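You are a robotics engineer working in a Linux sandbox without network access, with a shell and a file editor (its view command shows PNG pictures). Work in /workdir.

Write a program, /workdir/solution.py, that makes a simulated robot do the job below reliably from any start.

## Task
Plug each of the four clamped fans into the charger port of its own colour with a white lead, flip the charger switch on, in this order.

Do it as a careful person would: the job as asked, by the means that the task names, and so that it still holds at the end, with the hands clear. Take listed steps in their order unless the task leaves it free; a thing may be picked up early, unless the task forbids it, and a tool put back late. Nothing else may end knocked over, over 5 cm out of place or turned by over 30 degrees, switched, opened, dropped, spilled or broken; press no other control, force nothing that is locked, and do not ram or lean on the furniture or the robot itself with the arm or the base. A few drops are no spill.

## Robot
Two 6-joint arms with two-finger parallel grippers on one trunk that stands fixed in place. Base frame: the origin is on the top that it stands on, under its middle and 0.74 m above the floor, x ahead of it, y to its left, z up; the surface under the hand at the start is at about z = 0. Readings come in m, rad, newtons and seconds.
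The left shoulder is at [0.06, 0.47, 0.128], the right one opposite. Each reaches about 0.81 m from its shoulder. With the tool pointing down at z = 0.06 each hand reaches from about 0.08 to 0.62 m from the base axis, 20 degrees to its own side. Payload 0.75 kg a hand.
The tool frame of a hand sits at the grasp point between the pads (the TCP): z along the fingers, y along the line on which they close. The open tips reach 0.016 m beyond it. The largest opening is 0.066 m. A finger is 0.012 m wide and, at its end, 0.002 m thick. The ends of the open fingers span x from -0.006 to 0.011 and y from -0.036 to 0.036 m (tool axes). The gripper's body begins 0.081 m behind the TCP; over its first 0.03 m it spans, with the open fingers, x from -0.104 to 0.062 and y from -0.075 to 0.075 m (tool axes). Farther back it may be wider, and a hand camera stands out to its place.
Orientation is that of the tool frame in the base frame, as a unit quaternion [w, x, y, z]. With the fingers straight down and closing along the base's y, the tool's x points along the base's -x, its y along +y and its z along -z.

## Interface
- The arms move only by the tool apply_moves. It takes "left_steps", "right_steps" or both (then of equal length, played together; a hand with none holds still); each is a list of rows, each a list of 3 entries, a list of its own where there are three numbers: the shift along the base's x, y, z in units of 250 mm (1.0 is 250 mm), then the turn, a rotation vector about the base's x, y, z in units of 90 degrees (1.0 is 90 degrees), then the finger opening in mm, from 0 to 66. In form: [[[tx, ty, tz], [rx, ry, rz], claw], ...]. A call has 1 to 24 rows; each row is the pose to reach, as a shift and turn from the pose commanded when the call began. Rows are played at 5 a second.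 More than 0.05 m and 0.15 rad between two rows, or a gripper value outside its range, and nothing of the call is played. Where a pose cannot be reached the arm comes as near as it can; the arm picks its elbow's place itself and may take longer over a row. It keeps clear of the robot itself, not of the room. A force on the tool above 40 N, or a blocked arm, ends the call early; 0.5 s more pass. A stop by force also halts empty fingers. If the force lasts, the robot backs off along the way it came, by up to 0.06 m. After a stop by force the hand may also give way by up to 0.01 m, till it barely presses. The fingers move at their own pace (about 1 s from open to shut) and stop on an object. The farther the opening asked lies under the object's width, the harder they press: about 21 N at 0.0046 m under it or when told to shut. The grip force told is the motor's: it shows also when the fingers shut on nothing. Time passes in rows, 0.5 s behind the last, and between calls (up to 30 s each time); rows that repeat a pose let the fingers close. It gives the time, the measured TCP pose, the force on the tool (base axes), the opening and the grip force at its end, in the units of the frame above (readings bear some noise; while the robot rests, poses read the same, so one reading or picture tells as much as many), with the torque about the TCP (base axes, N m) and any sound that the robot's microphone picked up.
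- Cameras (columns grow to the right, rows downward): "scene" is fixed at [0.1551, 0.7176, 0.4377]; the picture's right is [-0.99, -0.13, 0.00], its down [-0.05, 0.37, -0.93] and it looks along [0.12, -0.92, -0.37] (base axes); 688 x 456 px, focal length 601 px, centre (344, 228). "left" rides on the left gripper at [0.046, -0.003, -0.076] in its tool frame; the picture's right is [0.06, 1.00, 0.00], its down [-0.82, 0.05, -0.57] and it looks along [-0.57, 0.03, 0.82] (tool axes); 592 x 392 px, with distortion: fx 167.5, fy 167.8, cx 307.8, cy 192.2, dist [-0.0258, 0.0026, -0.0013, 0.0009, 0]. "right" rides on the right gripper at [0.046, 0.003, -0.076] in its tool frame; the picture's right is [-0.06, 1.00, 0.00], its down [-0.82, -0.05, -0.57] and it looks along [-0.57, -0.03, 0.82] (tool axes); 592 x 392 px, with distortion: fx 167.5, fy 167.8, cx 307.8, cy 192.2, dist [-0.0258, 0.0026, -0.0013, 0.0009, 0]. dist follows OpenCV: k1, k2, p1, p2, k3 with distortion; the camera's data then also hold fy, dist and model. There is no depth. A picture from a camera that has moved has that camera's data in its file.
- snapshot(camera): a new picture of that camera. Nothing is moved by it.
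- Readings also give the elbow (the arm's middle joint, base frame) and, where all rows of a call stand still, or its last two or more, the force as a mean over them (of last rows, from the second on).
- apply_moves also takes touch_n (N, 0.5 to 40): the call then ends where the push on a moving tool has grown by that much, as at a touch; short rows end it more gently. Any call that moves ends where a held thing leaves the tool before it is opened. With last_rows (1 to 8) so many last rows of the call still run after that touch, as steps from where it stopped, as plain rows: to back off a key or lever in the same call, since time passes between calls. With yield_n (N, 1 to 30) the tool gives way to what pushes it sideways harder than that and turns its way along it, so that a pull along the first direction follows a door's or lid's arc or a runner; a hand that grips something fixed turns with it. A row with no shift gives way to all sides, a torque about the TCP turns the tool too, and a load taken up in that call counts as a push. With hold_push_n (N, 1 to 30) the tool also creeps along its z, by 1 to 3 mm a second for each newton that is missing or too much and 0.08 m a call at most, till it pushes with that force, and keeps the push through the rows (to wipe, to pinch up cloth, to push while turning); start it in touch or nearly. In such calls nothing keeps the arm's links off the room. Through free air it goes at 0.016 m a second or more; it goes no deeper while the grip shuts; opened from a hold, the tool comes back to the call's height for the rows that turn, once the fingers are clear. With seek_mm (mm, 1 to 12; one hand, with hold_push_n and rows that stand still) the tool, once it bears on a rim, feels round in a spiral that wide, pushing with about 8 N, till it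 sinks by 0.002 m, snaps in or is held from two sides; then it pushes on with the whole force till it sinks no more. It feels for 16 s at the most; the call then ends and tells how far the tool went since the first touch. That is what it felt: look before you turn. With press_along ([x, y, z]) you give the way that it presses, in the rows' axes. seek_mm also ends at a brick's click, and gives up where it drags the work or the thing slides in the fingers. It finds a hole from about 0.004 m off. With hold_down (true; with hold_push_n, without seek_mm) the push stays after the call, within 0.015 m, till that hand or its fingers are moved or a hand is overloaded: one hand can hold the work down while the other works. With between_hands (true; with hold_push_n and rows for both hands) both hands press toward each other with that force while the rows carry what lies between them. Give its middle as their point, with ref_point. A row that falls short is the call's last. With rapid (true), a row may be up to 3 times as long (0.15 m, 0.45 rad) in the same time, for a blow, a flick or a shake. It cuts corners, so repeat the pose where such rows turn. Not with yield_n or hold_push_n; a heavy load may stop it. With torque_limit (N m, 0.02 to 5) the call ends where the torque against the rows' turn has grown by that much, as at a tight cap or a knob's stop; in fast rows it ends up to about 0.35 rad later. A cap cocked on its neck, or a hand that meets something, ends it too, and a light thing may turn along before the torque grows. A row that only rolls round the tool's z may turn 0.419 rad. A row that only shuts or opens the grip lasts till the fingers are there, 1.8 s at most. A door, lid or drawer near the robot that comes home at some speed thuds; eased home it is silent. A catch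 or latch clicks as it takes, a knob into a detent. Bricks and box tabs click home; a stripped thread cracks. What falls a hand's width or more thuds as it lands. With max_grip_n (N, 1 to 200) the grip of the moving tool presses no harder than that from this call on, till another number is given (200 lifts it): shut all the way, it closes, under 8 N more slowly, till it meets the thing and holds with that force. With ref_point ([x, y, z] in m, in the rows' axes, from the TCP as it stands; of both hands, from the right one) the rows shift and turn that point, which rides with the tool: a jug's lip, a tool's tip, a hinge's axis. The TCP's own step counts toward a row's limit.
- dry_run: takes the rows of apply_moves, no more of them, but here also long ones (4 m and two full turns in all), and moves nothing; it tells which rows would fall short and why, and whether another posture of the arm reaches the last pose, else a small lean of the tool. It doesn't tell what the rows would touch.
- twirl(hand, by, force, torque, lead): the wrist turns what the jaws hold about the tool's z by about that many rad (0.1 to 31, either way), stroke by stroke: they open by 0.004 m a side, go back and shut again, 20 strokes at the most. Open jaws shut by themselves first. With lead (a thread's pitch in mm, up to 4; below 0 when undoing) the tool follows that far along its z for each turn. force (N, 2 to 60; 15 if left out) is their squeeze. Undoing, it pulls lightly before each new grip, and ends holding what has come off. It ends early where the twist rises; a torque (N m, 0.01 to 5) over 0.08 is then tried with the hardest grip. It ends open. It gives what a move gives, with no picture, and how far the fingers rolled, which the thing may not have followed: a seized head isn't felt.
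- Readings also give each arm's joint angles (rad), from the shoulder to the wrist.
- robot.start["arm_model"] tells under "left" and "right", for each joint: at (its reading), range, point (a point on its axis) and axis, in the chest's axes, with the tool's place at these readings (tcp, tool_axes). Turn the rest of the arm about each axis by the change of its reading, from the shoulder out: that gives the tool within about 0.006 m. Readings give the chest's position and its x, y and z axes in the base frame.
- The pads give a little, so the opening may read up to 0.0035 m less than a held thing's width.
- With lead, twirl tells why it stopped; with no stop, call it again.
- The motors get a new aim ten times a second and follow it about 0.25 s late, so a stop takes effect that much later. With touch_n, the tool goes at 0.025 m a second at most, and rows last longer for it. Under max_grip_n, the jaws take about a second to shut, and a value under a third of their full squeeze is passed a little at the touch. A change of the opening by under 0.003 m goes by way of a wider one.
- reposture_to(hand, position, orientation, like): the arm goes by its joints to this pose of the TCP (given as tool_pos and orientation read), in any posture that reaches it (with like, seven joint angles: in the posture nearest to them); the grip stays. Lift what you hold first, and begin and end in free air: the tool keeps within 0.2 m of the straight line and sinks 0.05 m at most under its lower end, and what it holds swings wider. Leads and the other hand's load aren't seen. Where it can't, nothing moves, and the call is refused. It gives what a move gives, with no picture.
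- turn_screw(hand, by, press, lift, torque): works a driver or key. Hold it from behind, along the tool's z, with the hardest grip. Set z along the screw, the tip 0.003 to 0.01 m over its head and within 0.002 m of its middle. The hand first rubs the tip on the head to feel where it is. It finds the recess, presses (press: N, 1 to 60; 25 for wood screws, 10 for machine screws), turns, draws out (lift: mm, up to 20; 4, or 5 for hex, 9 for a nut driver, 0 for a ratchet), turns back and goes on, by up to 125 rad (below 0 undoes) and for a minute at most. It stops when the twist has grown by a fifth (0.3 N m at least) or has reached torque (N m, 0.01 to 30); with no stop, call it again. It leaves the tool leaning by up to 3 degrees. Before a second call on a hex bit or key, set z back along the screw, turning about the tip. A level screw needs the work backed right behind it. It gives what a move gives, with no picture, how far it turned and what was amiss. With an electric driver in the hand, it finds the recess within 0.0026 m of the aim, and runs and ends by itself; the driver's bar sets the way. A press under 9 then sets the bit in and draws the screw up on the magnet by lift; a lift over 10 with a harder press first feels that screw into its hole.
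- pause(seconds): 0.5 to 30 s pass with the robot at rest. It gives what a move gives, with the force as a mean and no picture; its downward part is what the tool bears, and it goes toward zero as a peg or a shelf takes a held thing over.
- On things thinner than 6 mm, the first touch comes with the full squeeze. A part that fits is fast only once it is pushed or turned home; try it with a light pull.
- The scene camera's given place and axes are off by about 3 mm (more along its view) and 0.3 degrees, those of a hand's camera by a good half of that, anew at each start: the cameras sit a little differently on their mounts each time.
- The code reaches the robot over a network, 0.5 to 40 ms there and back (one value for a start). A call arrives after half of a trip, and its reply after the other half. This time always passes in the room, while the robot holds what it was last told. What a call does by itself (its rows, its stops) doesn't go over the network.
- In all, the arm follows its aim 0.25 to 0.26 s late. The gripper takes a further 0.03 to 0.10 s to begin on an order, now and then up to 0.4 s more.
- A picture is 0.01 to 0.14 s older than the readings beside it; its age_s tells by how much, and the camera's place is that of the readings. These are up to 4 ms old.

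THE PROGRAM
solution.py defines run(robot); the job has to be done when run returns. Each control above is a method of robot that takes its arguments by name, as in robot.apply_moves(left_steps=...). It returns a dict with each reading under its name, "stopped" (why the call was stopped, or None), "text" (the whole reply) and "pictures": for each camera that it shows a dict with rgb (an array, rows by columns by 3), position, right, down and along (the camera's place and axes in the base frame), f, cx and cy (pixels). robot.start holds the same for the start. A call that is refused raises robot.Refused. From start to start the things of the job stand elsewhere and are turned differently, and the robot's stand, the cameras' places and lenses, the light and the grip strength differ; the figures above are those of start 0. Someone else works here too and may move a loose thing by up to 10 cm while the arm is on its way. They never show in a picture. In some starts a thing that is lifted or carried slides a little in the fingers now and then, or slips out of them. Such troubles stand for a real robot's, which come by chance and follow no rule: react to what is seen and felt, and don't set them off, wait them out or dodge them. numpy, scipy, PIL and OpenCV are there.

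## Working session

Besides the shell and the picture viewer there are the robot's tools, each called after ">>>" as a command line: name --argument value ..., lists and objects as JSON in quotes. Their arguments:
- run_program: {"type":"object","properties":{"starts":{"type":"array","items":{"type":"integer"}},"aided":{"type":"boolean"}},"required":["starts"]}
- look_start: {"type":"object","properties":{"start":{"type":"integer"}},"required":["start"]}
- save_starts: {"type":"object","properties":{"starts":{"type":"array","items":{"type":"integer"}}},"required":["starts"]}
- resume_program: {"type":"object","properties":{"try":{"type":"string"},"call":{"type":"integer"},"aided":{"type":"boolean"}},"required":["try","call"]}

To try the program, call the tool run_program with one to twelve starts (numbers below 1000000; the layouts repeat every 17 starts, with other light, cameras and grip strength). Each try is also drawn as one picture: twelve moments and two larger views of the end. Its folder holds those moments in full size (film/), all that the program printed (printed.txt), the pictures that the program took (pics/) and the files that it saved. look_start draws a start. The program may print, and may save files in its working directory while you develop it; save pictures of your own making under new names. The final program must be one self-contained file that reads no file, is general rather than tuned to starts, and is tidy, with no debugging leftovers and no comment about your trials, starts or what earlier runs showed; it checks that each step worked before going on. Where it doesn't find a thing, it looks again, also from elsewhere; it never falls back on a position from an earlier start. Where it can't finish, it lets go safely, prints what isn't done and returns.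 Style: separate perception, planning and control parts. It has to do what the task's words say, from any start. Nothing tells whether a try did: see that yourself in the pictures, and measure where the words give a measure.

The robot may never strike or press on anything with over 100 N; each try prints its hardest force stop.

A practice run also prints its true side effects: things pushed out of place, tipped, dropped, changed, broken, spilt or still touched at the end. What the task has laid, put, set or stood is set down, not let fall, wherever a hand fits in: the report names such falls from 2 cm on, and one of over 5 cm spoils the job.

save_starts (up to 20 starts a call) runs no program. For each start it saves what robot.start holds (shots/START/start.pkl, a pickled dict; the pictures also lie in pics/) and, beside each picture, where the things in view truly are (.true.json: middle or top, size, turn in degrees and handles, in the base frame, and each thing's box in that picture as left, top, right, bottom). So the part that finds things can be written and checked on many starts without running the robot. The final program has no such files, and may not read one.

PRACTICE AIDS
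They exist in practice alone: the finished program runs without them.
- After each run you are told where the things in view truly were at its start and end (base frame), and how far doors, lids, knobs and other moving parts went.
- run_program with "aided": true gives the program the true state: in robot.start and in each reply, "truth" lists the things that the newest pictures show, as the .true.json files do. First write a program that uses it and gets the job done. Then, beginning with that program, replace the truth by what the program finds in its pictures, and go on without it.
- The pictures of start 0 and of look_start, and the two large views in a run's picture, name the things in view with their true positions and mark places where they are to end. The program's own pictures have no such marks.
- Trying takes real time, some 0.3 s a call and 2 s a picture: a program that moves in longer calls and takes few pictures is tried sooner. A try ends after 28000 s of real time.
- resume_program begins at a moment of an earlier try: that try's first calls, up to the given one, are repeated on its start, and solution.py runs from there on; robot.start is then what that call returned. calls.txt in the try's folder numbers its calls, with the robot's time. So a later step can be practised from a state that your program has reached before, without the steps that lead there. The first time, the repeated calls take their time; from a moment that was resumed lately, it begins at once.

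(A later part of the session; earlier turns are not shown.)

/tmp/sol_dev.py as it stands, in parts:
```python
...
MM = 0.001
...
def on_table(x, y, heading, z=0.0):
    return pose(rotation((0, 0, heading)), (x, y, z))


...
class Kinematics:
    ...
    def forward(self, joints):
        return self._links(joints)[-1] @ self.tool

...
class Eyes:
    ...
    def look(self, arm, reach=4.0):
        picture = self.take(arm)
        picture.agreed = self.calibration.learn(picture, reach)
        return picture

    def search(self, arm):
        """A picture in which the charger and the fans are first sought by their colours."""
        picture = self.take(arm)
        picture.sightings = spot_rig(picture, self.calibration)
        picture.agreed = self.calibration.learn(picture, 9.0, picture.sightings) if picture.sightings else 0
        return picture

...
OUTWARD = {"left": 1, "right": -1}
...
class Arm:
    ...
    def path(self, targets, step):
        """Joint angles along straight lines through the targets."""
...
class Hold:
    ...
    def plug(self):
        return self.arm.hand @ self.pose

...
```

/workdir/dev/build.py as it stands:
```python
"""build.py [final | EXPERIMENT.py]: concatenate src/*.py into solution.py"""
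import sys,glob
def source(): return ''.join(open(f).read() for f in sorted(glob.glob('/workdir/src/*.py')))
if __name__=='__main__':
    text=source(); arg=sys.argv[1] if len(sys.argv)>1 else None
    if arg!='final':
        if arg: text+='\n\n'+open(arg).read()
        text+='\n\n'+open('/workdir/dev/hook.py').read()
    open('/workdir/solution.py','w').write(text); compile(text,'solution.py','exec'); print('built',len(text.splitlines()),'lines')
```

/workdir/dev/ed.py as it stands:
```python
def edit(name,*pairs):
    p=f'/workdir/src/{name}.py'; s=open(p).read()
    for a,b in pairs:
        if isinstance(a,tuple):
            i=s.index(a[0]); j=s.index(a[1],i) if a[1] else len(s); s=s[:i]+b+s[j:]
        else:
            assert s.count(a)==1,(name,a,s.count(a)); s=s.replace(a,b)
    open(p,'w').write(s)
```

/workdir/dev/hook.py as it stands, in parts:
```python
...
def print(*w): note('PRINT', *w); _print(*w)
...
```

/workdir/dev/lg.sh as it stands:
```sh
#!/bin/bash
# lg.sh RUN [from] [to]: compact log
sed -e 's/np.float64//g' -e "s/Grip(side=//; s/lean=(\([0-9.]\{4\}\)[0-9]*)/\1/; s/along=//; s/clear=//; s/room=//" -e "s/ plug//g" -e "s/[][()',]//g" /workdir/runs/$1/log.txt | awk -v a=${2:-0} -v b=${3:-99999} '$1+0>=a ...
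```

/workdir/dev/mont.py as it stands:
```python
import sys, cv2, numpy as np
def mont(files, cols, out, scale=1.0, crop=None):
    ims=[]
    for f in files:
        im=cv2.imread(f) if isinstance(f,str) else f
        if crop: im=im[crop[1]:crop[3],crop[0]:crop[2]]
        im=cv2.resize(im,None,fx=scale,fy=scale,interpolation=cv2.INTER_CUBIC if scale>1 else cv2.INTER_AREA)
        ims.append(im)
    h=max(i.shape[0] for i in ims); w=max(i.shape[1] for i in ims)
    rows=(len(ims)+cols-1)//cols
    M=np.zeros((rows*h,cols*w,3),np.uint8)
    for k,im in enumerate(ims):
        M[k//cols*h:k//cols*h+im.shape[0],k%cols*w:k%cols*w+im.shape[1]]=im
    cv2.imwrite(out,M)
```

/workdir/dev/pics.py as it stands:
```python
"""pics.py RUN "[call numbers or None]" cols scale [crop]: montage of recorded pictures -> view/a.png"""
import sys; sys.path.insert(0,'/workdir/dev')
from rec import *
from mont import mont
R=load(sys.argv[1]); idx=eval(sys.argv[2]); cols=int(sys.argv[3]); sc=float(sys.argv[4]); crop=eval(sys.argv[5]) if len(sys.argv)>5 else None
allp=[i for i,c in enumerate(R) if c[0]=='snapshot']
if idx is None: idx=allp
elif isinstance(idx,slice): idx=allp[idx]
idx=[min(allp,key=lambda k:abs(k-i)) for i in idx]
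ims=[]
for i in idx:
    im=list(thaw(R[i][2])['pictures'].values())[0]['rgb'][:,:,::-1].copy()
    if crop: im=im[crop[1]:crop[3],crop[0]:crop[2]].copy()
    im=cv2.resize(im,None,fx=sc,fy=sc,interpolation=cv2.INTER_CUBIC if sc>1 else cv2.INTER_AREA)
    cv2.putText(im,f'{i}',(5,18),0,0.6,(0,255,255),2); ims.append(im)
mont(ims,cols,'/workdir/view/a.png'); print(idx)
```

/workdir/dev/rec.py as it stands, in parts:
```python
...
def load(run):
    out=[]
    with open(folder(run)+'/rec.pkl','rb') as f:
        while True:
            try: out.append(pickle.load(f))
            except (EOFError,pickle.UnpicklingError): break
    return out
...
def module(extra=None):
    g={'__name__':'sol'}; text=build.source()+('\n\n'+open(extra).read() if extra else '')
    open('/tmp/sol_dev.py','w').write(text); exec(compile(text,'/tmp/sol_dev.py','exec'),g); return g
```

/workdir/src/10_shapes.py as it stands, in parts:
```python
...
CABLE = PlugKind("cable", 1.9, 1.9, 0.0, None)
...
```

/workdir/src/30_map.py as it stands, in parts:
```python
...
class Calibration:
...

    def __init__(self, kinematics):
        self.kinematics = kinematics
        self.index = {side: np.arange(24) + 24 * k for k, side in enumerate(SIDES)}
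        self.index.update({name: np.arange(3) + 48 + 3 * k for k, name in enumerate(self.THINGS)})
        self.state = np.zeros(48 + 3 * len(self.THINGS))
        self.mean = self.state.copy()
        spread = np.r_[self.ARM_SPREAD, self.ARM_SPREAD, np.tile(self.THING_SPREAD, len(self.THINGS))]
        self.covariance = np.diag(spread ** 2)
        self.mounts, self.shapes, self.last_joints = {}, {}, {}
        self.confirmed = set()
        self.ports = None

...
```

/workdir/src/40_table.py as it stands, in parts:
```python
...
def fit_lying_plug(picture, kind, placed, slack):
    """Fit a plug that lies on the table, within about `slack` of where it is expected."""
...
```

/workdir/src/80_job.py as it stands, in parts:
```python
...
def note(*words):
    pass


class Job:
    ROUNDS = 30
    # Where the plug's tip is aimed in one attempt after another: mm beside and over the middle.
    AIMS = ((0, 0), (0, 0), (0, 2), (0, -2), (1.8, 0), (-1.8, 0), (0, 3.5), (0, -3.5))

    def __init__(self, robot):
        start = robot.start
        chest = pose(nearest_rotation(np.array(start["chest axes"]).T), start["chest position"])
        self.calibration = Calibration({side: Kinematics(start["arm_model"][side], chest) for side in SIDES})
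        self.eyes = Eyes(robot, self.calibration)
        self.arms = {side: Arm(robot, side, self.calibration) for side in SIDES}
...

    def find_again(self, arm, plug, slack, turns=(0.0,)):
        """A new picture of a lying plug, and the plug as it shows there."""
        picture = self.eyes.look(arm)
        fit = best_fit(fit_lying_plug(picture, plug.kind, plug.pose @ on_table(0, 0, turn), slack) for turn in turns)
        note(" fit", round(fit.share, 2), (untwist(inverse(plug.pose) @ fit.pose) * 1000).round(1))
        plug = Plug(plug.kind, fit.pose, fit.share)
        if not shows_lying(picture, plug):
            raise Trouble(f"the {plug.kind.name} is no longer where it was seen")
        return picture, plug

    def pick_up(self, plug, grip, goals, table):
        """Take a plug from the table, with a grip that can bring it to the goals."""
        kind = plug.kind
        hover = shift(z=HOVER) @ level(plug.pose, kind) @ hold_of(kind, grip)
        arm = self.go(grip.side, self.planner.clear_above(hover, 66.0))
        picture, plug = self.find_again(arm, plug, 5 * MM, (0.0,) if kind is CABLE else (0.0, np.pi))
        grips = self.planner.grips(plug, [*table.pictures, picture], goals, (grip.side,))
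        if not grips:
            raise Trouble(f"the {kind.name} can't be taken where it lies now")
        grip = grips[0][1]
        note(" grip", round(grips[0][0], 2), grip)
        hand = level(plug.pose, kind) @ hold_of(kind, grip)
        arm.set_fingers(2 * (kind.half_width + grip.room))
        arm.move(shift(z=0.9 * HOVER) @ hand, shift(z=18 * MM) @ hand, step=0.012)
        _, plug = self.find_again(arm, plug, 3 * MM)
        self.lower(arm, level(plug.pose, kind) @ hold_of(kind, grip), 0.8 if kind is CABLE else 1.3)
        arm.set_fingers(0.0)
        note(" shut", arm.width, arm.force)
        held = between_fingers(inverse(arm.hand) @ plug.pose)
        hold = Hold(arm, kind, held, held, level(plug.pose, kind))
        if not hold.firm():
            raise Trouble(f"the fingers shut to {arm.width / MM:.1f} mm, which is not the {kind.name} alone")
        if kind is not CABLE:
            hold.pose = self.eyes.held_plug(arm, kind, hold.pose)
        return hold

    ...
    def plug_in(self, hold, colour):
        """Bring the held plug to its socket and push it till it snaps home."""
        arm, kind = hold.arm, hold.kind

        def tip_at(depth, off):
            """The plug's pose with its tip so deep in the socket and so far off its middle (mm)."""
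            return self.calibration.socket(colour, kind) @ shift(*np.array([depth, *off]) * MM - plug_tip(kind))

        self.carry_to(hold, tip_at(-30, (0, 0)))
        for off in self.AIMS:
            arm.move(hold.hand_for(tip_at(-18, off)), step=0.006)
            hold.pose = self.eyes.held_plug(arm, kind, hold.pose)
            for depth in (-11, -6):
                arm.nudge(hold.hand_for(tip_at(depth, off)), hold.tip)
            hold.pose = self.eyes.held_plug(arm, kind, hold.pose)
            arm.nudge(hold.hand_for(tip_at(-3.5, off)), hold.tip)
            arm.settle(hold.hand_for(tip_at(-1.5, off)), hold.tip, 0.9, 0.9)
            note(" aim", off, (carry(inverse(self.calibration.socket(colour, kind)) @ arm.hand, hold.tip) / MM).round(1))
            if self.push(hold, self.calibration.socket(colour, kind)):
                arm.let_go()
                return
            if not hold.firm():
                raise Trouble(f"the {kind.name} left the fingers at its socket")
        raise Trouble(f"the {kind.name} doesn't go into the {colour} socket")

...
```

```bash
cd /workdir; export OMP_NUM_THREADS=1; python dev/pics.py 018_start68 "[391,441,444,449]" 2 1.0;  W=170 dev/lg.sh 018_start68 464 580
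```

```text
[391, 441, 444, 449]
464 joins 5
464 survey purple narrow {w: 0.373 -0.015 -43 0.7} yellow narrow wide {} blue narrow wide {} pink narrow wide {}
464 option purple wide 12.5 wide False
464 order purple 3.0
477 joins 3
477 survey purple narrow {w: 0.376 -0.023 -46 0.72} yellow narrow wide {} blue narrow wide {} pink narrow wide {}
477 option purple wide 7.3 cable True
477 order purple 0.9
477 STEP purple wide cable 0.297 0.061 0.002 left 0.20 -3 0.4 4.5 0.257 0.061 0.002 {w: array0.353 0. }
480 fit 0.95 -0. 0.1 -0.1 0. -0.1 15.4
480 grip 0.0 left 0.20 -3 0.4 4.5
483 fit 0.97 0. 0.2 -0. -0. -0.2 -9.1
489 down -1.3 -1.1 0.8 6.1 -5.1 14.6
490 shut 0.0017 5.4 -4.1 15.6
491 carried 0.0017 4.1 -7.7 -1.6 None
506 joins 4
506 survey purple narrow {w: 0.34 0.003 -47 0.93} yellow narrow wide {} blue narrow wide {} pink narrow wide {}
506 option purple wide 2.4 wide False
506 order purple -1.0
519 joins 3
519 survey purple narrow {w: 0.34 0.003 -46 0.94} yellow narrow wide {} blue narrow wide {} pink narrow wide {}
519 option purple wide 1.1 wide False
519 order purple -1.6
519 STEP purple wide wide 0.34 0.003 0.005 right 0.06 -3 1.3 4.5 None {}
522 fit 0.88 0.5 -0.1 0.2 -3.9 28.2 0.4
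522 grip 1.1 right 0.06 -3 1.3 4.5
525 fit 0.85 -1.3 -0. 0.4 -2.3 3.1 2.2
530 down 1.4 0.8 -0.2 0.6 0.5 1.1
531 shut 0.0159 2.3 5.3 4.7
532 held 0.78 1. -0.4 47.3 129
535 PRINT TEST DROP wide 0.338 0.002 0.037
535 PRINT Trying again: test drop
547 joins 5
547 survey purple narrow {w: 0.347 0.004 -50 0.93} yellow narrow wide {} blue narrow wide {} pink narrow wide {}
547 option purple wide 1.1 wide False
547 order purple -0.1
547 STEP purple wide wide 0.347 0.004 0.005 right 0.06 -3 1.3 4.5 None {}
550 fit 0.88 0.5 -0.5 0. -54.6 35.8 17.3
550 grip 0.96 right 0.06 -3 1.3 4.5
553 fit 0.86 -0.1 -0.1 0.4 2.1 18. -1.9
557 down -0.6 -0.7 0.4 0.9 1.6 2. 
558 shut 0.016 -1.5 -2. 4.4
559 held 0.81 -0.5 -0.4 30.2 136
560 carried 0.016 1.7 2.5 2.3 None
562 held 0.93 0.2 -0.2 -8.1 199
565 held 0.94 0. -0.1 -0.6 189
567 aim 0 0 -1.1 0.7 -0.7
568 push 0.5/5.2 | 0.6/8.2 | 3.0/7.9 | 4.9/3.4 | 5.1/13.1 | 7.7/12.8 | 9.6/12.9 SNAP | 9.7/19.5
579 seat 0.442 -0.062 0.032 wide 0.87 -0.4 -0.5 0.3 10.2 18.2 37.4
```

View /workdir/view/a.png

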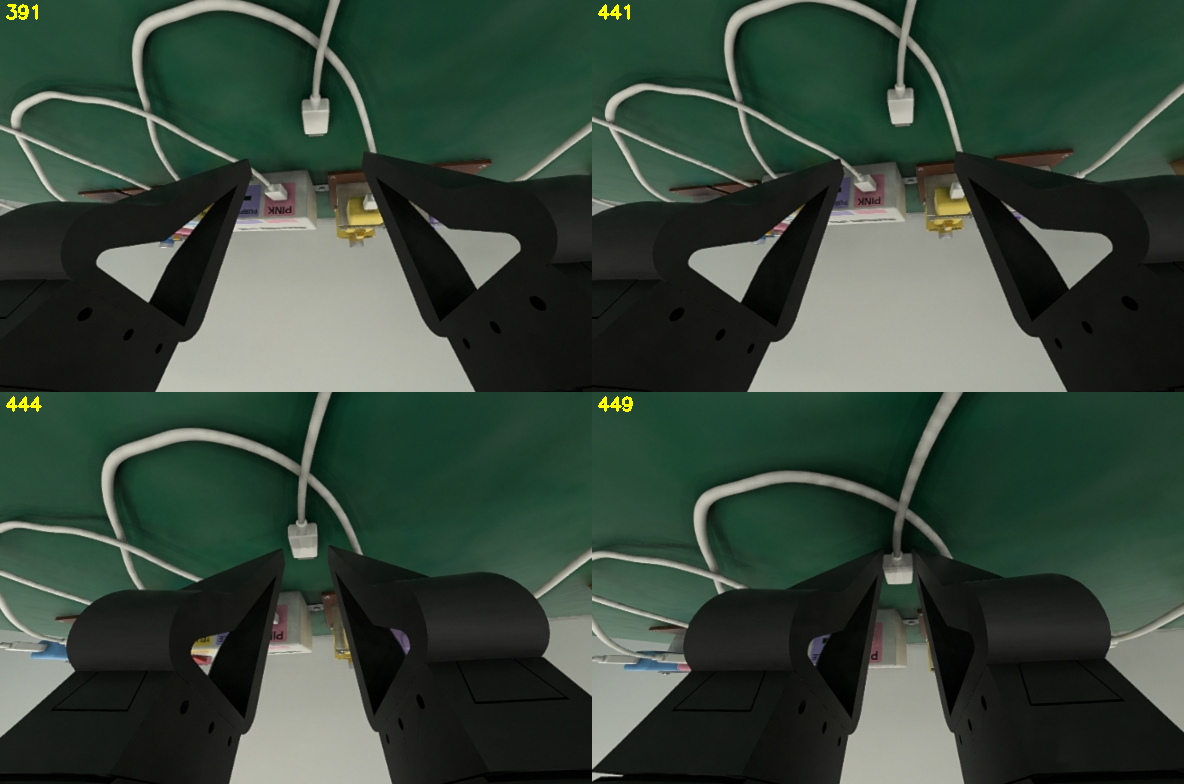

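```bash
cd /workdir; grep -H " fit " runs/01[3-8]*/log.txt | tr -d '[]' | awk '{v=$NF+0; if (v>2000||v<-2000) print}' | sed 's#runs/##; s#/log.txt##' | tr -s ' '; echo; for r in runs/018*; do echo $r; grep -E "STEP" $r/log.txt | awk '{printf "%s:%s-%s%s ", $1,substr($3,1,2),substr($4,1,1),($6=="cable"?"(c)":"")} END{print ""}'; grep -c "push" $r/log.txt; done; grep -h " down " runs/01[78]*/log.txt | tr -d '[]' | awk '{if ($NF>14) print}' | tr -s ' ' | head -30
```

```text
016_start32:683 fit 0.45 1.2 0.6 -0. 14.4 -98.1 3132.7
016_start32:734 fit 0.47 1.3 0.4 -0.2 14.4 -76.6 3136.8
016_start32:788 fit 0.51 0.8 0.6 -0.1 3.6 -98.1 3134. 
016_start32:842 fit 0.51 0.3 0.7 -0. 7.1 87.9 -3129.8
016_start32:1743 fit 0.42 0.7 2.2 -0.1 -6.3 -28.3 3047.6
018_start68:391 fit 0.68 0.1 -0.3 0.9 3. -38.2 -3122.6
018_start68:416 fit 0.68 0.2 -0.2 0.7 -14.4 -34.6 -3122.6

runs/018_start68
27:ye-n 82:ye-w 125:pi-n 170:pi-w 214:bl-n 256:bl-w 296:pu-w 337:pu-n 388:pu-w 414:pu-w 439:pu-w 477:pu-w(c) 519:pu-w 547:pu-w 
53
runs/018_start70
40:pi-w(c) 70:ye-n 102:ye-n 145:ye-w(c) 174:pi-n 215:pi-w 259:bl-w 301:bl-n 333:bl-n 370:pu-w 402:ye-n 461:ye-w 495:pu-n 527:pu-w 553:pu-w 
51
runs/018_start72
40:ye-w(c) 69:pi-n 110:pi-w 140:pi-w 170:pi-w 232:bl-n 262:pu-n 294:bl-n 335:bl-w 374:pu-n 412:pu-w 452:ye-w 507:ye-n(c) 533:ye-n 
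62
runs/018_start75
40:pi-n(c) 70:bl-n 100:ye-n 143:ye-w 186:pu-w 246:pu-n 286:pi-n 324:pi-w 379:bl-n 415:bl-w 439:bl-w 
61
runs/018_start77
40:pi-n(c) 71:bl-n 113:bl-w 169:pu-w(c) 200:ye-n 229:ye-n 259:ye-n 302:ye-n(c) 360:pu-n 391:pi-w 449:pi-n(c) 479:pi-n 517:pu-n 554:pu-w 594:ye-n 642:ye-w 
49
runs/018_start81
40:ye-w(c) 72:pi-n 113:pi-w 143:pi-w 186:ye-n 244:ye-w 281:pu-n 375:pu-w 416:pu-w(c) 445:pu-w 484:pu-w 516:bl-w 549:bl-n 
63
499 down -3. -1.6 -5.2 -5.5 -7.3 28.6
499 PRINT Trying again: the fingers don't come down to the table
489 down -1.3 -1.1 0.8 6.1 -5.1 14.6
```

```bash
cd /workdir; python - <<'EOF'
import glob,re,collections
cnt=collections.Counter(); bad=[]
for f in sorted(glob.glob('runs/01[678]_*/log.txt')):
    n=0; cur=None
    for l in open(f):
        w=l.split()
        if len(w)<2: continue
        if w[1]=='STEP': cur=(w[0],w[2],w[3],'left' if 'left' in l else 'right'); n=0
        if w[1]=='aim': n+=1
        if w[1]=='push' and w[-1]=='True':
            cnt[cur[2],n]+=1
            if n>2: bad.append((f[5:16],cur,n))
print(sorted(cnt.items())); print(*bad,sep='\n')
EOF
W=150 dev/lg.sh 018_start81 281 362
```

```text
[(('narrow', 1), 76), (('narrow', 2), 18), (('narrow', 3), 2), (('narrow', 4), 1), (('narrow', 5), 2), (('wide', 1), 84), (('wide', 2), 10)]
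('016_start18', ('215', 'yellow', 'narrow', 'left'), 5)
('016_start23', ('297', 'blue', 'narrow', 'right'), 3)
('016_start26', ('60', 'yellow', 'narrow', 'left'), 4)
('017_start29', ('327', 'yellow', 'narrow', 'left'), 3)
('018_start81', ('281', 'purple', 'narrow', 'left'), 5)
281 joins 1 9999 9999 2
281 survey None {n: 0.312 0.126 7 0.94 w: 0.323 0.036 7 0.95} None {n: 0.375 -0.493 15 0.91 w: 0.351 -0.406 16 0.89} yellow narrow wide {} pink narrow
281 option blue wide 0.0 wide False
281 option purple narrow 0.0 narrow False
281 order purple blue 0.0
281 STEP purple narrow narrow 0.312 0.126 0.004 left 0.20 -3 1.3 4.5 None {}
283 fit 0.92 -0.3 -0. 0.4 -26.6 2.1 3. 
283 grip 0.0 left 0.20 -3 1.3 4.5
286 fit 0.94 0.2 -0.1 0.1 11.6 31.8 -1.7
289 down -0.7 -0.6 -0.7 1.5 -2.1 3.7
290 shut 0.0122 1.1 -3.2 8.8
291 held 0.8 0.2 -0.2 -2.1 54
292 carried 0.0122 -2.2 1.2 1.6 None
294 held 0.77 0.1 -0.1 -8.8 234
297 held 0.87 0.1 -0.1 0.3 196
299 aim 0 0 -1.7 -0.3 -0.4
300 push 0.2/1.3 | 0.2/4.8 | 0.4/7.0 | 0.6/7.4 | 0.6/14.3
307 held 0.77 0. -0.1 -19.3 227
310 held 0.9 -0. -0.1 -1.2 199
315 aim 0 0 -1.3 -0.1 -0.2
316 push 0.6/7.4 | 0.6/10.1 | 0.7/10.4 | 0.9/12.8 | 1.2/21.9
323 held 0.85 0.1 -0.1 -7.4 233
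326 held 0.9 0. -0.1 5.7 222
328 aim 0 2 -1.6 -0.5 2.6
329 push 0.7/0.4 | 0.7/4.0 | 0.8/6.1 | 1.0/12.3 | 1.3/16.9
336 held 0.81 0. -0.1 -5.8 234
339 held 0.91 0. -0.1 -0.4 198
344 aim 0 -2 -1.7 0.2 -3.3
345 push 0.8/12.0 | 1.0/17.1 | 1.0/17.5
350 held 0.78 0.2 -0. -34.3 233
353 held 0.9 -0. -0. -2.8 193
355 aim 1.8 0 -2.6 1.1 0.2
356 push 0.4/5.3 | 1.8/7.4 | 2.4/9.1 | 3.5/13.0 | 5.6/12.4 | 7.5/19.9 SNAP
```

```bash
cd /workdir; export OMP_NUM_THREADS=1; cat > dev/aims.py <<'EOF'
import glob,re,sys,numpy as np,cv2
rows=[]
for f in sorted(sum((glob.glob(f'/workdir/runs/{p}/log.txt') for p in sys.argv[1:]),[])):
    for l in open(f):
        w=l.split()
        if len(w)<2: continue
        if w[1]=='STEP': cur=(w[2],w[3],'left' if 'left' in l else 'right'); n=0
        if w[1]=='aim':
            n+=1; v=[float(x) for x in re.search(r'\[(.*)\]',l)[1].split()]; rows.append([f.split('/')[3],int(w[0]),*cur,n,v,False])
        if w[1]=='push' and w[-1]=='True': rows[-1][-1]=True
ims=[]
for kind,side in (('narrow','left'),('narrow','right'),('wide','right')):
    im=np.full((400,400,3),255,np.uint8); 
    for k in range(-4,5): cv2.line(im,(200+45*k,0),(200+45*k,400),(220,)*3 if k else (0,0,0)); cv2.line(im,(0,200+45*k),(400,200+45*k),(220,)*3 if k else (0,0,0))
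    rs=[r for r in rows if r[3]==kind and r[4]==side]
    for r in rs:
        p=(int(200-45*r[6][1]+np.random.randn()*1.5),int(200-45*r[6][2]+np.random.randn()*1.5)); cv2.circle(im,p,4,(0,160,0) if r[7] else (0,0,255),-1 if r[5]==1 else 1)
    cv2.putText(im,f'{kind} {side} {sum(r[7] for r in rs)}/{len(rs)}',(5,15),0,0.5,(0,0,0)); ims.append(im)
    for c in ('purple','yellow','pink','blue'):
        q=[r for r in rs if r[2]==c]
        if q: print(kind,side,c,sum(r[7] for r in q),len(q))
cv2.imwrite('/workdir/view/a.png',np.hstack(ims))
for i,r in enumerate(rows):
    if r[7] and r[5]>2: print(r[:5],[x[6][1:] for x in rows[i-r[5]+1:i+1]])
EOF
python dev/aims.py '01[5678]_*'
```

```text
narrow left purple 35 43
narrow left yellow 33 60
narrow right yellow 2 4
narrow right pink 36 44
narrow right blue 32 37
wide right purple 27 31
wide right yellow 33 34
wide right pink 34 44
wide right blue 32 33
['015_start11', 246, 'pink', 'narrow', 'right'] [[0.4, -0.8], [-0.1, 0.5], [-0.3, 1.9]]
['015_start16', 157, 'yellow', 'narrow', 'left'] [[-0.4, -0.5], [-1.5, 1.3], [0.1, 2.5]]
['015_start6', 177, 'pink', 'wide', 'right'] [[0.5, 0.6], [-0.8, -0.4], [0.9, 2.4]]
['016_start18', 290, 'yellow', 'narrow', 'left'] [[0.7, -2.2], [-0.5, 0.7], [0.1, 1.8], [0.8, -2.8], [2.5, -0.2]]
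['016_start23', 347, 'blue', 'narrow', 'right'] [[-0.7, -1.0], [-1.3, -2.2], [0.4, 2.2]]
['016_start26', 124, 'yellow', 'narrow', 'left'] [[0.1, 0.7], [0.1, -0.6], [-0.0, 1.9], [0.1, -2.3]]
['017_start29', 373, 'yellow', 'narrow', 'left'] [[-1.6, 1.4], [-0.7, 0.4], [0.6, 2.2]]
['018_start81', 355, 'purple', 'narrow', 'left'] [[-0.3, -0.4], [-0.1, -0.2], [-0.5, 2.6], [0.2, -3.3], [1.1, 0.2]]
```

View /workdir/view/a.png

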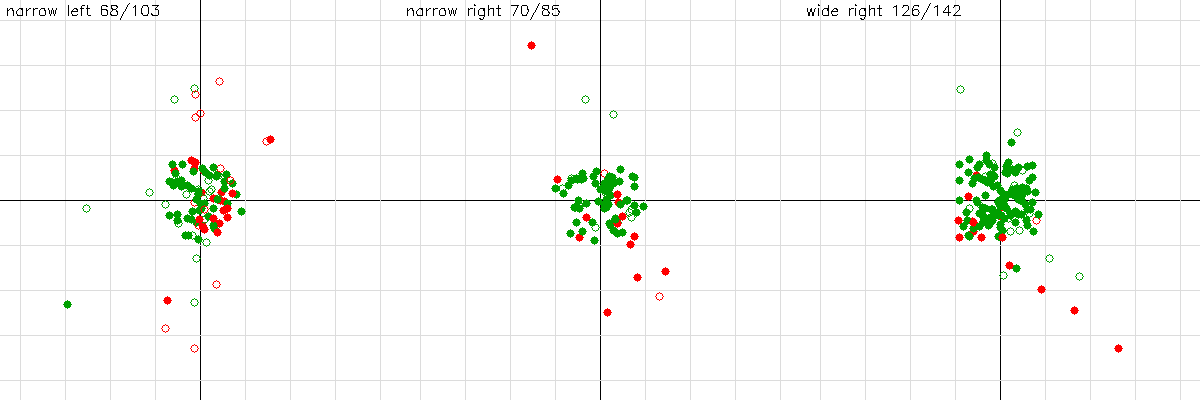

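```bash
cd /workdir; export OMP_NUM_THREADS=1; cat > dev/aims2.py <<'EOF'
import glob,re,sys,numpy as np,cv2,pickle
sys.path.insert(0,'/workdir/dev')
from rec import *
g=module()
rows=[]
for f in sorted(sum((glob.glob(f'/workdir/runs/{p}/log.txt') for p in sys.argv[1:]),[])):
    rec=load(f[:-8]); st=rec[0][2]
    chest=g['pose'](g['nearest_rotation'](np.array(st['chest axes']).T),st['chest position']); K={s:g['Kinematics'](st['arm_model'][s],chest) for s in ('left','right')}
    def tool(n,side): 
        q=g['read_joints'](rec[n][2],side,K[side]); return K[side].forward(q),q
    for l in open(f):
        w=l.split()
        if len(w)<2: continue
        if w[1]=='STEP': cur=(w[2],w[3],'left' if 'left' in l else 'right'); n=0
        if w[1]=='aim':
            n+=1; v=np.array([float(x) for x in re.search(r'\[(.*)\]',l)[1].split()]); T0,q0=tool(int(w[0]),cur[2]); tipl=g['inverse'](T0)[:3,:3]@np.array([0.022,0,-0.012])
            rows.append(dict(run=f.split('/')[3],n=int(w[0]),colour=cur[0],kind=cur[1],side=cur[2],k=n,aim=v,path=[],ok=False,q=[]))
        if w[1]=='push':
            T,q=tool(int(w[0]),cur[2]); rows[-1]['path'].append(np.r_[v+(g['carry'](T,tipl)-g['carry'](T0,tipl))*1000,float(w[4])]); rows[-1]['q'].append(q-q0); rows[-1]['ok']|=w[-1]=='True'
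pickle.dump(rows,open('/workdir/tables/aims.pkl','wb'))
EOF
python dev/aims2.py '01[5678]_*'; cat > /tmp/a3.py <<'EOF'
import pickle,numpy as np
np.set_printoptions(suppress=True,linewidth=200,precision=2)
rows=pickle.load(open('/workdir/tables/aims.pkl','rb'))
for kind,side,cs in (('narrow','left',['purple']),('narrow','left',['yellow']),('narrow','right',['pink','blue']),('wide','right',['pink','purple']),('wide','right',['yellow','blue'])):
    for ok in (True,False):
        rs=[r for r in rows if r['kind']==kind and r['side']==side and r['colour'] in cs and r['ok']==ok and np.abs(r['aim'][1:]).max()<1.3 and len(r['path'])>1]
        if not rs: continue
        a=np.array([r['aim'] for r in rs]); d=np.array([r['path'][0][:3]-r['aim'] for r in rs]); d2=np.array([r['path'][1][:3]-r['aim'] for r in rs]); e=np.array([r['path'][-1][:3] for r in rs])
        print(kind,side,cs,ok,len(rs),'aim',a.mean(0),'d1',d.mean(0),d.std(0),'d2',d2.mean(0),'end',e.mean(0),e.std(0))
EOF
python /tmp/a3.py
```

```text
narrow left ['purple'] True 34 aim [-1.41  0.   -0.05] d1 [ 2.04 -0.28  0.01] [0.65 0.75 0.63] d2 [ 3.32 -0.82 -0.02] end [ 7.4  -0.67 -0.55] [0.36 0.44 0.58]
narrow left ['purple'] False 6 aim [-1.43 -0.37 -0.27] d1 [ 2.15 -1.27 -0.24] [0.45 0.6  0.77] d2 [ 2.44 -2.35 -1.05] end [ 1.35 -3.18 -2.59] [0.5  0.62 1.14]
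narrow left ['yellow'] True 28 aim [-1.33  0.06  0.15] d1 [ 1.96 -0.   -0.02] [0.68 0.98 0.46] d2 [ 3.08 -0.63 -0.1 ] end [ 7.56 -0.8  -0.43] [0.32 0.44 0.72]
narrow left ['yellow'] False 19 aim [-1.31 -0.19  0.09] d1 [ 2.05 -0.75 -0.19] [0.57 1.02 0.56] d2 [ 2.67 -1.52 -0.54] end [ 1.8  -2.69 -1.47] [0.48 1.03 1.59]
narrow right ['pink', 'blue'] True 66 aim [-1.5  -0.04  0.02] d1 [ 2.43  0.48 -0.03] [0.88 0.66 0.48] d2 [ 4.03  0.75 -0.07] end [ 7.51  0.62 -0.51] [1.28 0.39 0.9 ]
narrow right ['pink', 'blue'] False 9 aim [-1.7  -0.13 -0.32] d1 [ 2.53  0.22 -0.67] [0.71 1.63 0.41] d2 [ 2.95  0.95 -1.73] end [ 1.53  2.41 -4.62] [0.21 1.21 1.36]
wide right ['pink', 'purple'] True 56 aim [-1.59 -0.04  0.  ] d1 [2.41 0.13 0.07] [0.68 0.93 0.58] d2 [3.61 0.81 0.06] end [ 9.34  0.98 -0.25] [0.87 0.46 0.5 ]
wide right ['pink', 'purple'] False 12 aim [-1.48  0.36 -0.4 ] d1 [ 1.89  0.35 -0.66] [0.63 1.7  1.29] d2 [ 2.67  1.09 -0.77] end [ 1.38  5.07 -4.64] [1.36 3.33 3.86]
wide right ['yellow', 'blue'] True 63 aim [-1.52  0.05  0.04] d1 [2.31 0.44 0.1 ] [0.69 0.79 0.53] d2 [3.59 0.76 0.08] end [ 9.09  0.89 -0.14] [0.46 0.39 0.56]
```

```bash
cd /workdir; cat > /tmp/e4.py <<'EOF'
import sys; sys.path.insert(0,'/workdir/dev')
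from ed import edit
edit('80_job',
(("    # Where the plug's tip is aimed","\n    def __init__"),
'''    # Where the plug's tip is aimed in one attempt after another: mm from the socket's middle to the
    # arm's own side and upwards. A soft arm gives way inwards and downwards as it pushes.
    AIMS = ((0.6, 0.3), (0.6, 0.3), (1.6, 1.2), (0.6, 2.3), (0.6, -1.7), (-1.2, 0.3), (2.6, 0.0), (0.6, 3.6), (0.6, -3.2))
'''),
('''        for off in self.AIMS:
''','''        for off in np.multiply(self.AIMS, (OUTWARD[arm.side], 1)):
'''),
('note(" aim", off,','note(" aim", *off,'),
(('    def find_again(','        note(" fit"'),
'''    def find_again(self, arm, plug, slack, either_way=False):
        """A new picture of a lying plug, and the plug as it shows there."""
        picture = self.eyes.look(arm)
        fit = fit_lying_plug(picture, plug.kind, plug.pose, slack)
        if either_way:
            turned = fit_lying_plug(picture, plug.kind, plug.pose @ on_table(0, 0, np.pi), slack)
            fit = turned if turned.share > max(fit.share + 0.15, 0.7) else fit
'''),
("5 * MM, (0.0,) if kind is CABLE else (0.0, np.pi))","5 * MM, either_way=kind is not CABLE)"))
EOF
python /tmp/e4.py; cat src/30_map.py src/35_rig.py
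```

```text
# ======================================================================================
# Perception: where the fixed things stand, and where the hands truly are
# ======================================================================================

class Calibration:
    """A Kalman filter over the arms' errors and the places of the charger and the fans.

    An arm's error is an offset of its foot, of each joint and of its hand, and a small rest that
    changes with the posture.
    """

    FOOT, JOINTS, HAND, REST = (slice(6 * k, 6 * k + 6) for k in range(4))
    ARM_SPREAD = np.repeat([8 * MM, 0.012, 0.03, 0.045, 1.5 * MM, 0.01, 0.3 * MM, 0.0025], 3)
    THING_SPREAD = np.array([0.04, 0.04, 0.15])
    THINGS = ("charger", *COLOURS)

    def __init__(self, kinematics):
        self.kinematics = kinematics
        self.index = {side: np.arange(24) + 24 * k for k, side in enumerate(SIDES)}
        self.index.update({name: np.arange(3) + 48 + 3 * k for k, name in enumerate(self.THINGS)})
        self.state = np.zeros(48 + 3 * len(self.THINGS))
        self.mean = self.state.copy()
        spread = np.r_[self.ARM_SPREAD, self.ARM_SPREAD, np.tile(self.THING_SPREAD, len(self.THINGS))]
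        self.covariance = np.diag(spread ** 2)
        self.mounts, self.shapes, self.last_joints = {}, {}, {}
        self.confirmed = set()
        self.ports = None

    def remount(self, side, mount):
        """Take a better place of the camera on its hand; the camera itself stays where it is."""
        hand = self.index[side][self.HAND]
        self.state[hand] = self.mean[hand] = untwist(twist(self.state[hand]) @ self.mounts[side] @ inverse(mount))
        self.mounts[side] = mount

    def anchor(self):
        """Take the charger's place as exact, so that all that is measured later refers to it."""
        index = self.index["charger"]
        shared = self.covariance[:, index]
        self.covariance = self.covariance - shared @ np.linalg.solve(shared[index] + 1e-10 * np.eye(3), shared.T)

    def add(self, name, shape, place):
        """Begin, or begin anew, to follow a thing from a rough place."""
        index = self.index[name]
        self.shapes[name] = shape
        self.state[index] = self.mean[index] = place
        self.covariance[index, :] = self.covariance[:, index] = 0.0
        self.covariance[index, index] = self.THING_SPREAD ** 2

    def refit(self, name, pictures):
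        """Fit a fan to many pictures, from several places, in case it has settled on the wrong edges."""
        placed, index = self.thing(name), self.index[name]
        pictures = [picture for picture in pictures if picture.inside(placed[:3, 3])]
        for picture in pictures:
            self.place(picture)
        starts = (placed @ shift(x * MM, y * MM) for x, y in ((0, 0), (-3, 0), (3, 0), (-6, 0), (6, 0), (0, -3), (0, 3)))
        spread = (0.01, 0.01, 0.01 * MM, 1e-4, 1e-4, 0.05)
        fits = [fit_pose(pictures, self.shapes[name], placed, spread, 2.0, start) for start in starts]
        found = best_fit(fits).pose
        note(" refit", name, [(round(float((inverse(placed) @ f.pose)[0, 3] / MM), 1), round(f.count)) for f in fits])
        if np.linalg.norm((found - placed)[:3, 3]) > 0.8 * MM:
            self.state[index] = self.mean[index] = (*found[:2, 3], heading_of(found))
            self.covariance[index, index] += np.array([0.5 * MM, 0.5 * MM, 0.005]) ** 2

    def thing(self, name):
        return on_table(*self.state[self.index[name]])

    def socket(self, colour, kind):
        """The mouth of the socket that takes this colour's plug of this kind; x points into it."""
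        if kind is NARROW:
            return self.thing(colour) @ shift(z=FAN_SOCKET_HEIGHT * MM)
        return self.thing("charger") @ shift(y=PORT_PLACES[self.ports.index(colour)] * MM, z=PORT_HEIGHT * MM)

    def seat(self, colour, kind):
        """The pose of a plug that is home in that socket."""
        return self.socket(colour, kind) @ shift(x=-PLUG_HALF_LENGTH * MM)

    def loop(self, colour):
        """Points (x, y) along the half ellipse that a lead forms between the sockets of a colour."""
        ends = np.array([Plug(kind, self.seat(colour, kind)).tail[:2] for kind in KINDS])
        half = (ends[0] - ends[1]) / 2
        depth = np.sqrt(max(2 * (CABLE_LENGTH * MM / np.pi) ** 2 - half @ half, 1e-4))
        angles = np.linspace(0, np.pi, 40)[:, None]
        return ends.mean(0) + np.cos(angles) * half - np.sin(angles) * depth * self.thing(colour)[:2, 0]

    def solids(self):
        """(pose, block) for the room that the charger, the fans and the robot's trunk take up."""
        return [(self.thing("charger"), CHARGER_SOLID), *product(map(self.thing, COLOURS), FAN_SOLIDS),
                *product([np.eye(4)], TRUNK_SOLIDS)]

    def _foot(self, side, errors):
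        shoulder = shift(*self.kinematics[side].points[1])
        return shoulder @ twist(errors[self.FOOT]) @ inverse(shoulder)

    def _hand(self, side, joints, errors):
        return (self._foot(side, errors) @ self.kinematics[side].forward(joints + errors[self.JOINTS])
                @ twist(errors[self.HAND] + errors[self.REST]))

    def hand(self, side, joints):
        """Where the hand truly is at these joint readings."""
        return self._hand(side, joints, self.state[self.index[side]])

    def joints(self, side, target, near):
        """The joint readings at which the hand truly has this pose, and whether there are any."""
        errors = self.state[self.index[side]]
        plain = inverse(self._foot(side, errors)) @ target @ inverse(twist(errors[self.HAND] + errors[self.REST]))
        joints, reached = self.kinematics[side].solve(plain, near + errors[self.JOINTS])
        return joints - errors[self.JOINTS], reached

    def _camera(self, picture):
        """Set the picture's pose from the state; give how each of the arm's errors moves it."""
        errors, mount = self.state[self.index[picture.side]], self.mounts[picture.side]
        picture.hand = self._hand(picture.side, picture.joints, errors)
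        picture.pose = picture.hand @ mount
        return np.array([gap(self._hand(picture.side, picture.joints, errors + step) @ mount, picture.pose)
                         for step in 1e-4 * np.eye(24)]).T / 1e-4

    def place(self, picture):
        picture.hand = self.hand(picture.side, picture.joints)
        picture.pose = picture.hand @ self.mounts[picture.side]

    def _rows(self, picture, camera, name, matches):
        """The misses of a thing's matches and how they depend on the state."""
        placed = self.thing(name)
        points = carry(placed, matches.points)
        slopes = picture.slopes(points, matches.normals)
        rows = np.zeros((len(points), len(self.state)))
        rows[:, self.index[picture.side]] = np.c_[-slopes, np.cross(slopes, points - picture.pose[:3, 3])] @ camera
        rows[:, self.index[name]] = np.c_[slopes[:, :2], np.cross(points - placed[:3, 3], slopes)[:, 2]]
        return picture.misses(matches, placed), rows

    def _age(self, picture):
        """Let the posture-bound rest fade by how far the arm has moved since its last picture."""
        moved = np.abs(picture.joints - self.last_joints.get(picture.side, picture.joints)).max()
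        self.last_joints[picture.side] = picture.joints
        kept = 0.95 * np.exp(-moved / 0.4)
        rest = self.index[picture.side][self.REST]
        self.state[rest] *= kept
        self.mean[rest] *= kept
        self.covariance[rest, :] *= kept
        self.covariance[:, rest] *= kept
        self.covariance[rest, rest] += (1 - kept ** 2) * self.ARM_SPREAD[self.REST] ** 2

    def _settle(self, picture, groups, prior, steps):
        """Fit the state to groups of (thing, matches, reach). Give its information matrix."""
        for _ in range(steps):
            camera = self._camera(picture)
            information, pull = prior.copy(), prior @ (self.mean - self.state)
            for name, matches, reach in groups:
                misses, rows = self._rows(picture, camera, name, matches)
                weighted = rows.T * edge_weights(misses, reach)
                information += weighted @ rows
                pull += weighted @ misses
            self.state = self.state + np.linalg.solve(information, pull)
        return information

    def learn(self, picture, reach, sightings=None):
        """Take in a picture and set its pose. Give whether enough of its edges agreed.

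        `sightings` are rough matches that tell which thing is which before the edges are sought.
        """
        self._age(picture)
        before, prior = self.state.copy(), np.linalg.inv(self.covariance)
        rough = [(name, matches, 25.0) for name, matches in (sightings or {}).items()]
        if rough:
            self._settle(picture, rough, prior, 5)
        for now in narrowing(reach):
            self.place(picture)
            edges = [(name, picture.match(shape, self.thing(name), now), now) for name, shape in self.shapes.items()]
            information = self._settle(picture, edges + rough, prior, 2)
        self.place(picture)
        good = {name: (np.abs(picture.misses(matches, self.thing(name))) < 0.8).sum() for name, matches, _ in edges}
        picture.surprise = (self.state - self.mean) @ prior @ (self.state - self.mean)
        picture.good = sum(good.values())
        if picture.good < max(25, 0.55 * sum(len(matches.points) for _, matches, _ in edges)) or picture.surprise > 120:
            self.state = before
            self.place(picture)
            return False
        self.mean, self.covariance = self.state.copy(), np.linalg.inv(information)
        self.confirmed |= {name for name, matches, _ in edges if good[name] > max(35, 0.35 * matches.tried)}
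        return True


def camera_mount(pictures, nominal):
    """Where a camera truly sits on its hand, from the fingers' outline in its pictures."""
    found = []
    for picture in pictures:
        kept, picture.pose = picture.pose, nominal
        fit = fit_pose([picture], finger_shape(picture.opening), np.eye(4), [2 * MM] * 3 + [0.003] * 3, 10)
        picture.pose = kept
        if fit.count >= 60:
            found.append(untwist(fit.pose))
    if not found:
        raise Trouble("the fingers don't show in the hand camera's pictures")
    return inverse(twist(np.median(found, axis=0))) @ nominal


# ======================================================================================
# Perception: finding the charger and the fans by their colours
# ======================================================================================

# A level rectangle of a thing (mm, its own frame) and a colour that it has or lacks.
Swatch = namedtuple("Swatch", "x y z half_x half_y colour has")


def swatches_of(name):
    if name == "charger":
        return ([Swatch(9, y, 60, 6, 12, COLOURED, True) for y in PORT_PLACES]
                + [Swatch(0, y, 36, 3, 33, COLOURED, True) for y in (-42, 42)]
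                + [Swatch(33, 0, 60, 9, 81, WHITE, True), Swatch(0, 0, 6, 3, 81, WHITE, True),
                   Swatch(-12, 0, 6, 3, 81, GREEN, True), Swatch(12, 93, 60, 6, 3, COLOURED, False),
                   Swatch(12, -93, 60, 6, 3, COLOURED, False)])
    colour = COLOURS[name]
    return [Swatch(18, 0, 60, 15, 15, colour, True), Swatch(0, 0, 42, 3, 12, colour, True),
            Swatch(-9, 0, 36, 6, 15, colour, False), Swatch(24, 33, 60, 9, 6, colour, False),
            Swatch(24, -33, 60, 9, 6, colour, False), Swatch(51, 0, 60, 3, 15, colour, False),
            Swatch(78, 0, 60, 9, 15, colour | BLACK, True), Swatch(24, 0, 6, 9, 36, BROWN | colour, True),
            Swatch(21, 0, 6, 6, 39, GREEN, False)]


def search_table(picture, names):
    """For each thing, how well its swatches fit (0 to 1) at their best place, and that place."""
    cell = 3
    xs, ys = np.arange(200, 750, cell), np.arange(-700, 700, cell)
    best = {name: (0.0, None) for name in names}
    for heading in np.radians([0, -8, 8, -18, 18]):
        turn = on_table(0, 0, heading)
        layers = {}
        for name in names:
            logs, swatches = 0.0, swatches_of(name)
            for x, y, z, half_x, half_y, colour, has in swatches:
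                if z not in layers:
                    grid = np.stack(np.meshgrid(xs, ys, [z], indexing="ij"), -1)[:, :, 0]
                    layers[z] = picture.sample(picture.colours, carry(turn, grid * MM))
                size = half_y // cell * 2 + 1, half_x // cell * 2 + 1
                share = cv2.blur((layers[z] & colour > 0).astype(np.float32), size)
                logs = logs + np.roll(np.log(0.02 + (share if has else 1 - share)), (-x // cell, -y // cell), (0, 1))
            score = cv2.GaussianBlur(np.exp(logs / len(swatches)), (0, 0), 0.7) - 0.05 * abs(heading)
            i, j = np.unravel_index(score.argmax(), score.shape)
            if score[i, j] > best[name][0]:
                best[name] = score[i, j], np.r_[carry(turn, (xs[i] * MM, ys[j] * MM, 0))[:2], heading]
    return best


def port_colours(picture, place):
    """The ports' colours, in the order of PORT_PLACES."""
    patch = np.stack(np.meshgrid(np.arange(3, 16), np.arange(-12, 13), [CHARGER_HEIGHT]), -1)[:, :, 0]
    seen = [picture.sample(picture.colours, carry(on_table(*place), (patch + (0, y, 0)) * MM)) for y in PORT_PLACES]
    return max(permutations(COLOURS),
               key=lambda order: sum((names & COLOURS[name] > 0).sum() for names, name in zip(seen, order)))


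def read_switch(picture, charger):
    """The place of the charger's red rocker and whether it is on, that is, down at its far end.

    None if it doesn't show.
    """
    xs, ys = np.arange(25, CHARGER_DEPTH), np.arange(-CHARGER_HALF_WIDTH, CHARGER_HALF_WIDTH)
    grid = np.stack(np.meshgrid(xs, ys, [ROCKER_HEIGHT]), -1)[:, :, 0] * MM
    red = picture.sample(picture.colours, carry(charger, grid)) & RED > 0
    if red.sum() < 2.5 * np.prod(ROCKER_HALF):
        return None
    bezel, far_end = switch_shape()
    expected = charger @ shift(*np.median(grid[red], axis=0)[:2])
    fit = fit_pose([picture], [bezel], expected, (3 * MM, 2 * MM, 0.1 * MM, 0.001, 0.001, 0.01), 5.0)
    matches = picture.match([far_end], fit.pose, 7.0, spacing=1.0)
    if fit.share < 0.3 or len(matches.points) < 4:
        return None
    raised = np.median(picture.misses(matches, fit.pose)) * picture.pixel_size(fit.pose[:3, 3])
    note(" switch", round(fit.share, 2), (inverse(charger) @ fit.pose)[:3, 3].round(4), len(matches.points), round(raised * 1000, 2))
    return fit.pose, raised < 0


def sighting(picture, place, points):
    """Rough matches that pin some points of a thing to where they show at this place."""
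    points = np.repeat(np.array(points) * MM, 2, axis=0)
    normals = np.tile(np.eye(2), (len(points) // 2, 1))
    return Matches(points, picture.project(carry(on_table(*place), points)), normals, len(points))


def spot_rig(picture, calibration):
    """Find the charger and the fans in a picture; add new ones to the calibration."""
    found = search_table(picture, calibration.THINGS)
    score, place = found.pop("charger")
    sightings = {}
    if score > 0.72:
        if "charger" not in calibration.shapes:
            calibration.ports = port_colours(picture, place)
            calibration.add("charger", charger_shape(calibration.ports), place)
        sightings["charger"] = sighting(picture, place, [(10, y, CHARGER_HEIGHT) for y in PORT_PLACES] * 3)
    if "charger" not in calibration.shapes:
        return sightings
    charger = calibration.thing("charger")
    for name, (score, place) in found.items():
        if score > 0.85 and abs(carry(inverse(charger), (*place[:2], 0))[1]) > CHARGER_HALF_WIDTH * MM:
            if name not in calibration.confirmed:
                calibration.add(name, fan_shape(name), (*place[:2], heading_of(charger)))
            sightings[name] = sighting(picture, place, [(15, 0, FAN_HANDLE_TOP)] * 4)
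    return sightings
```

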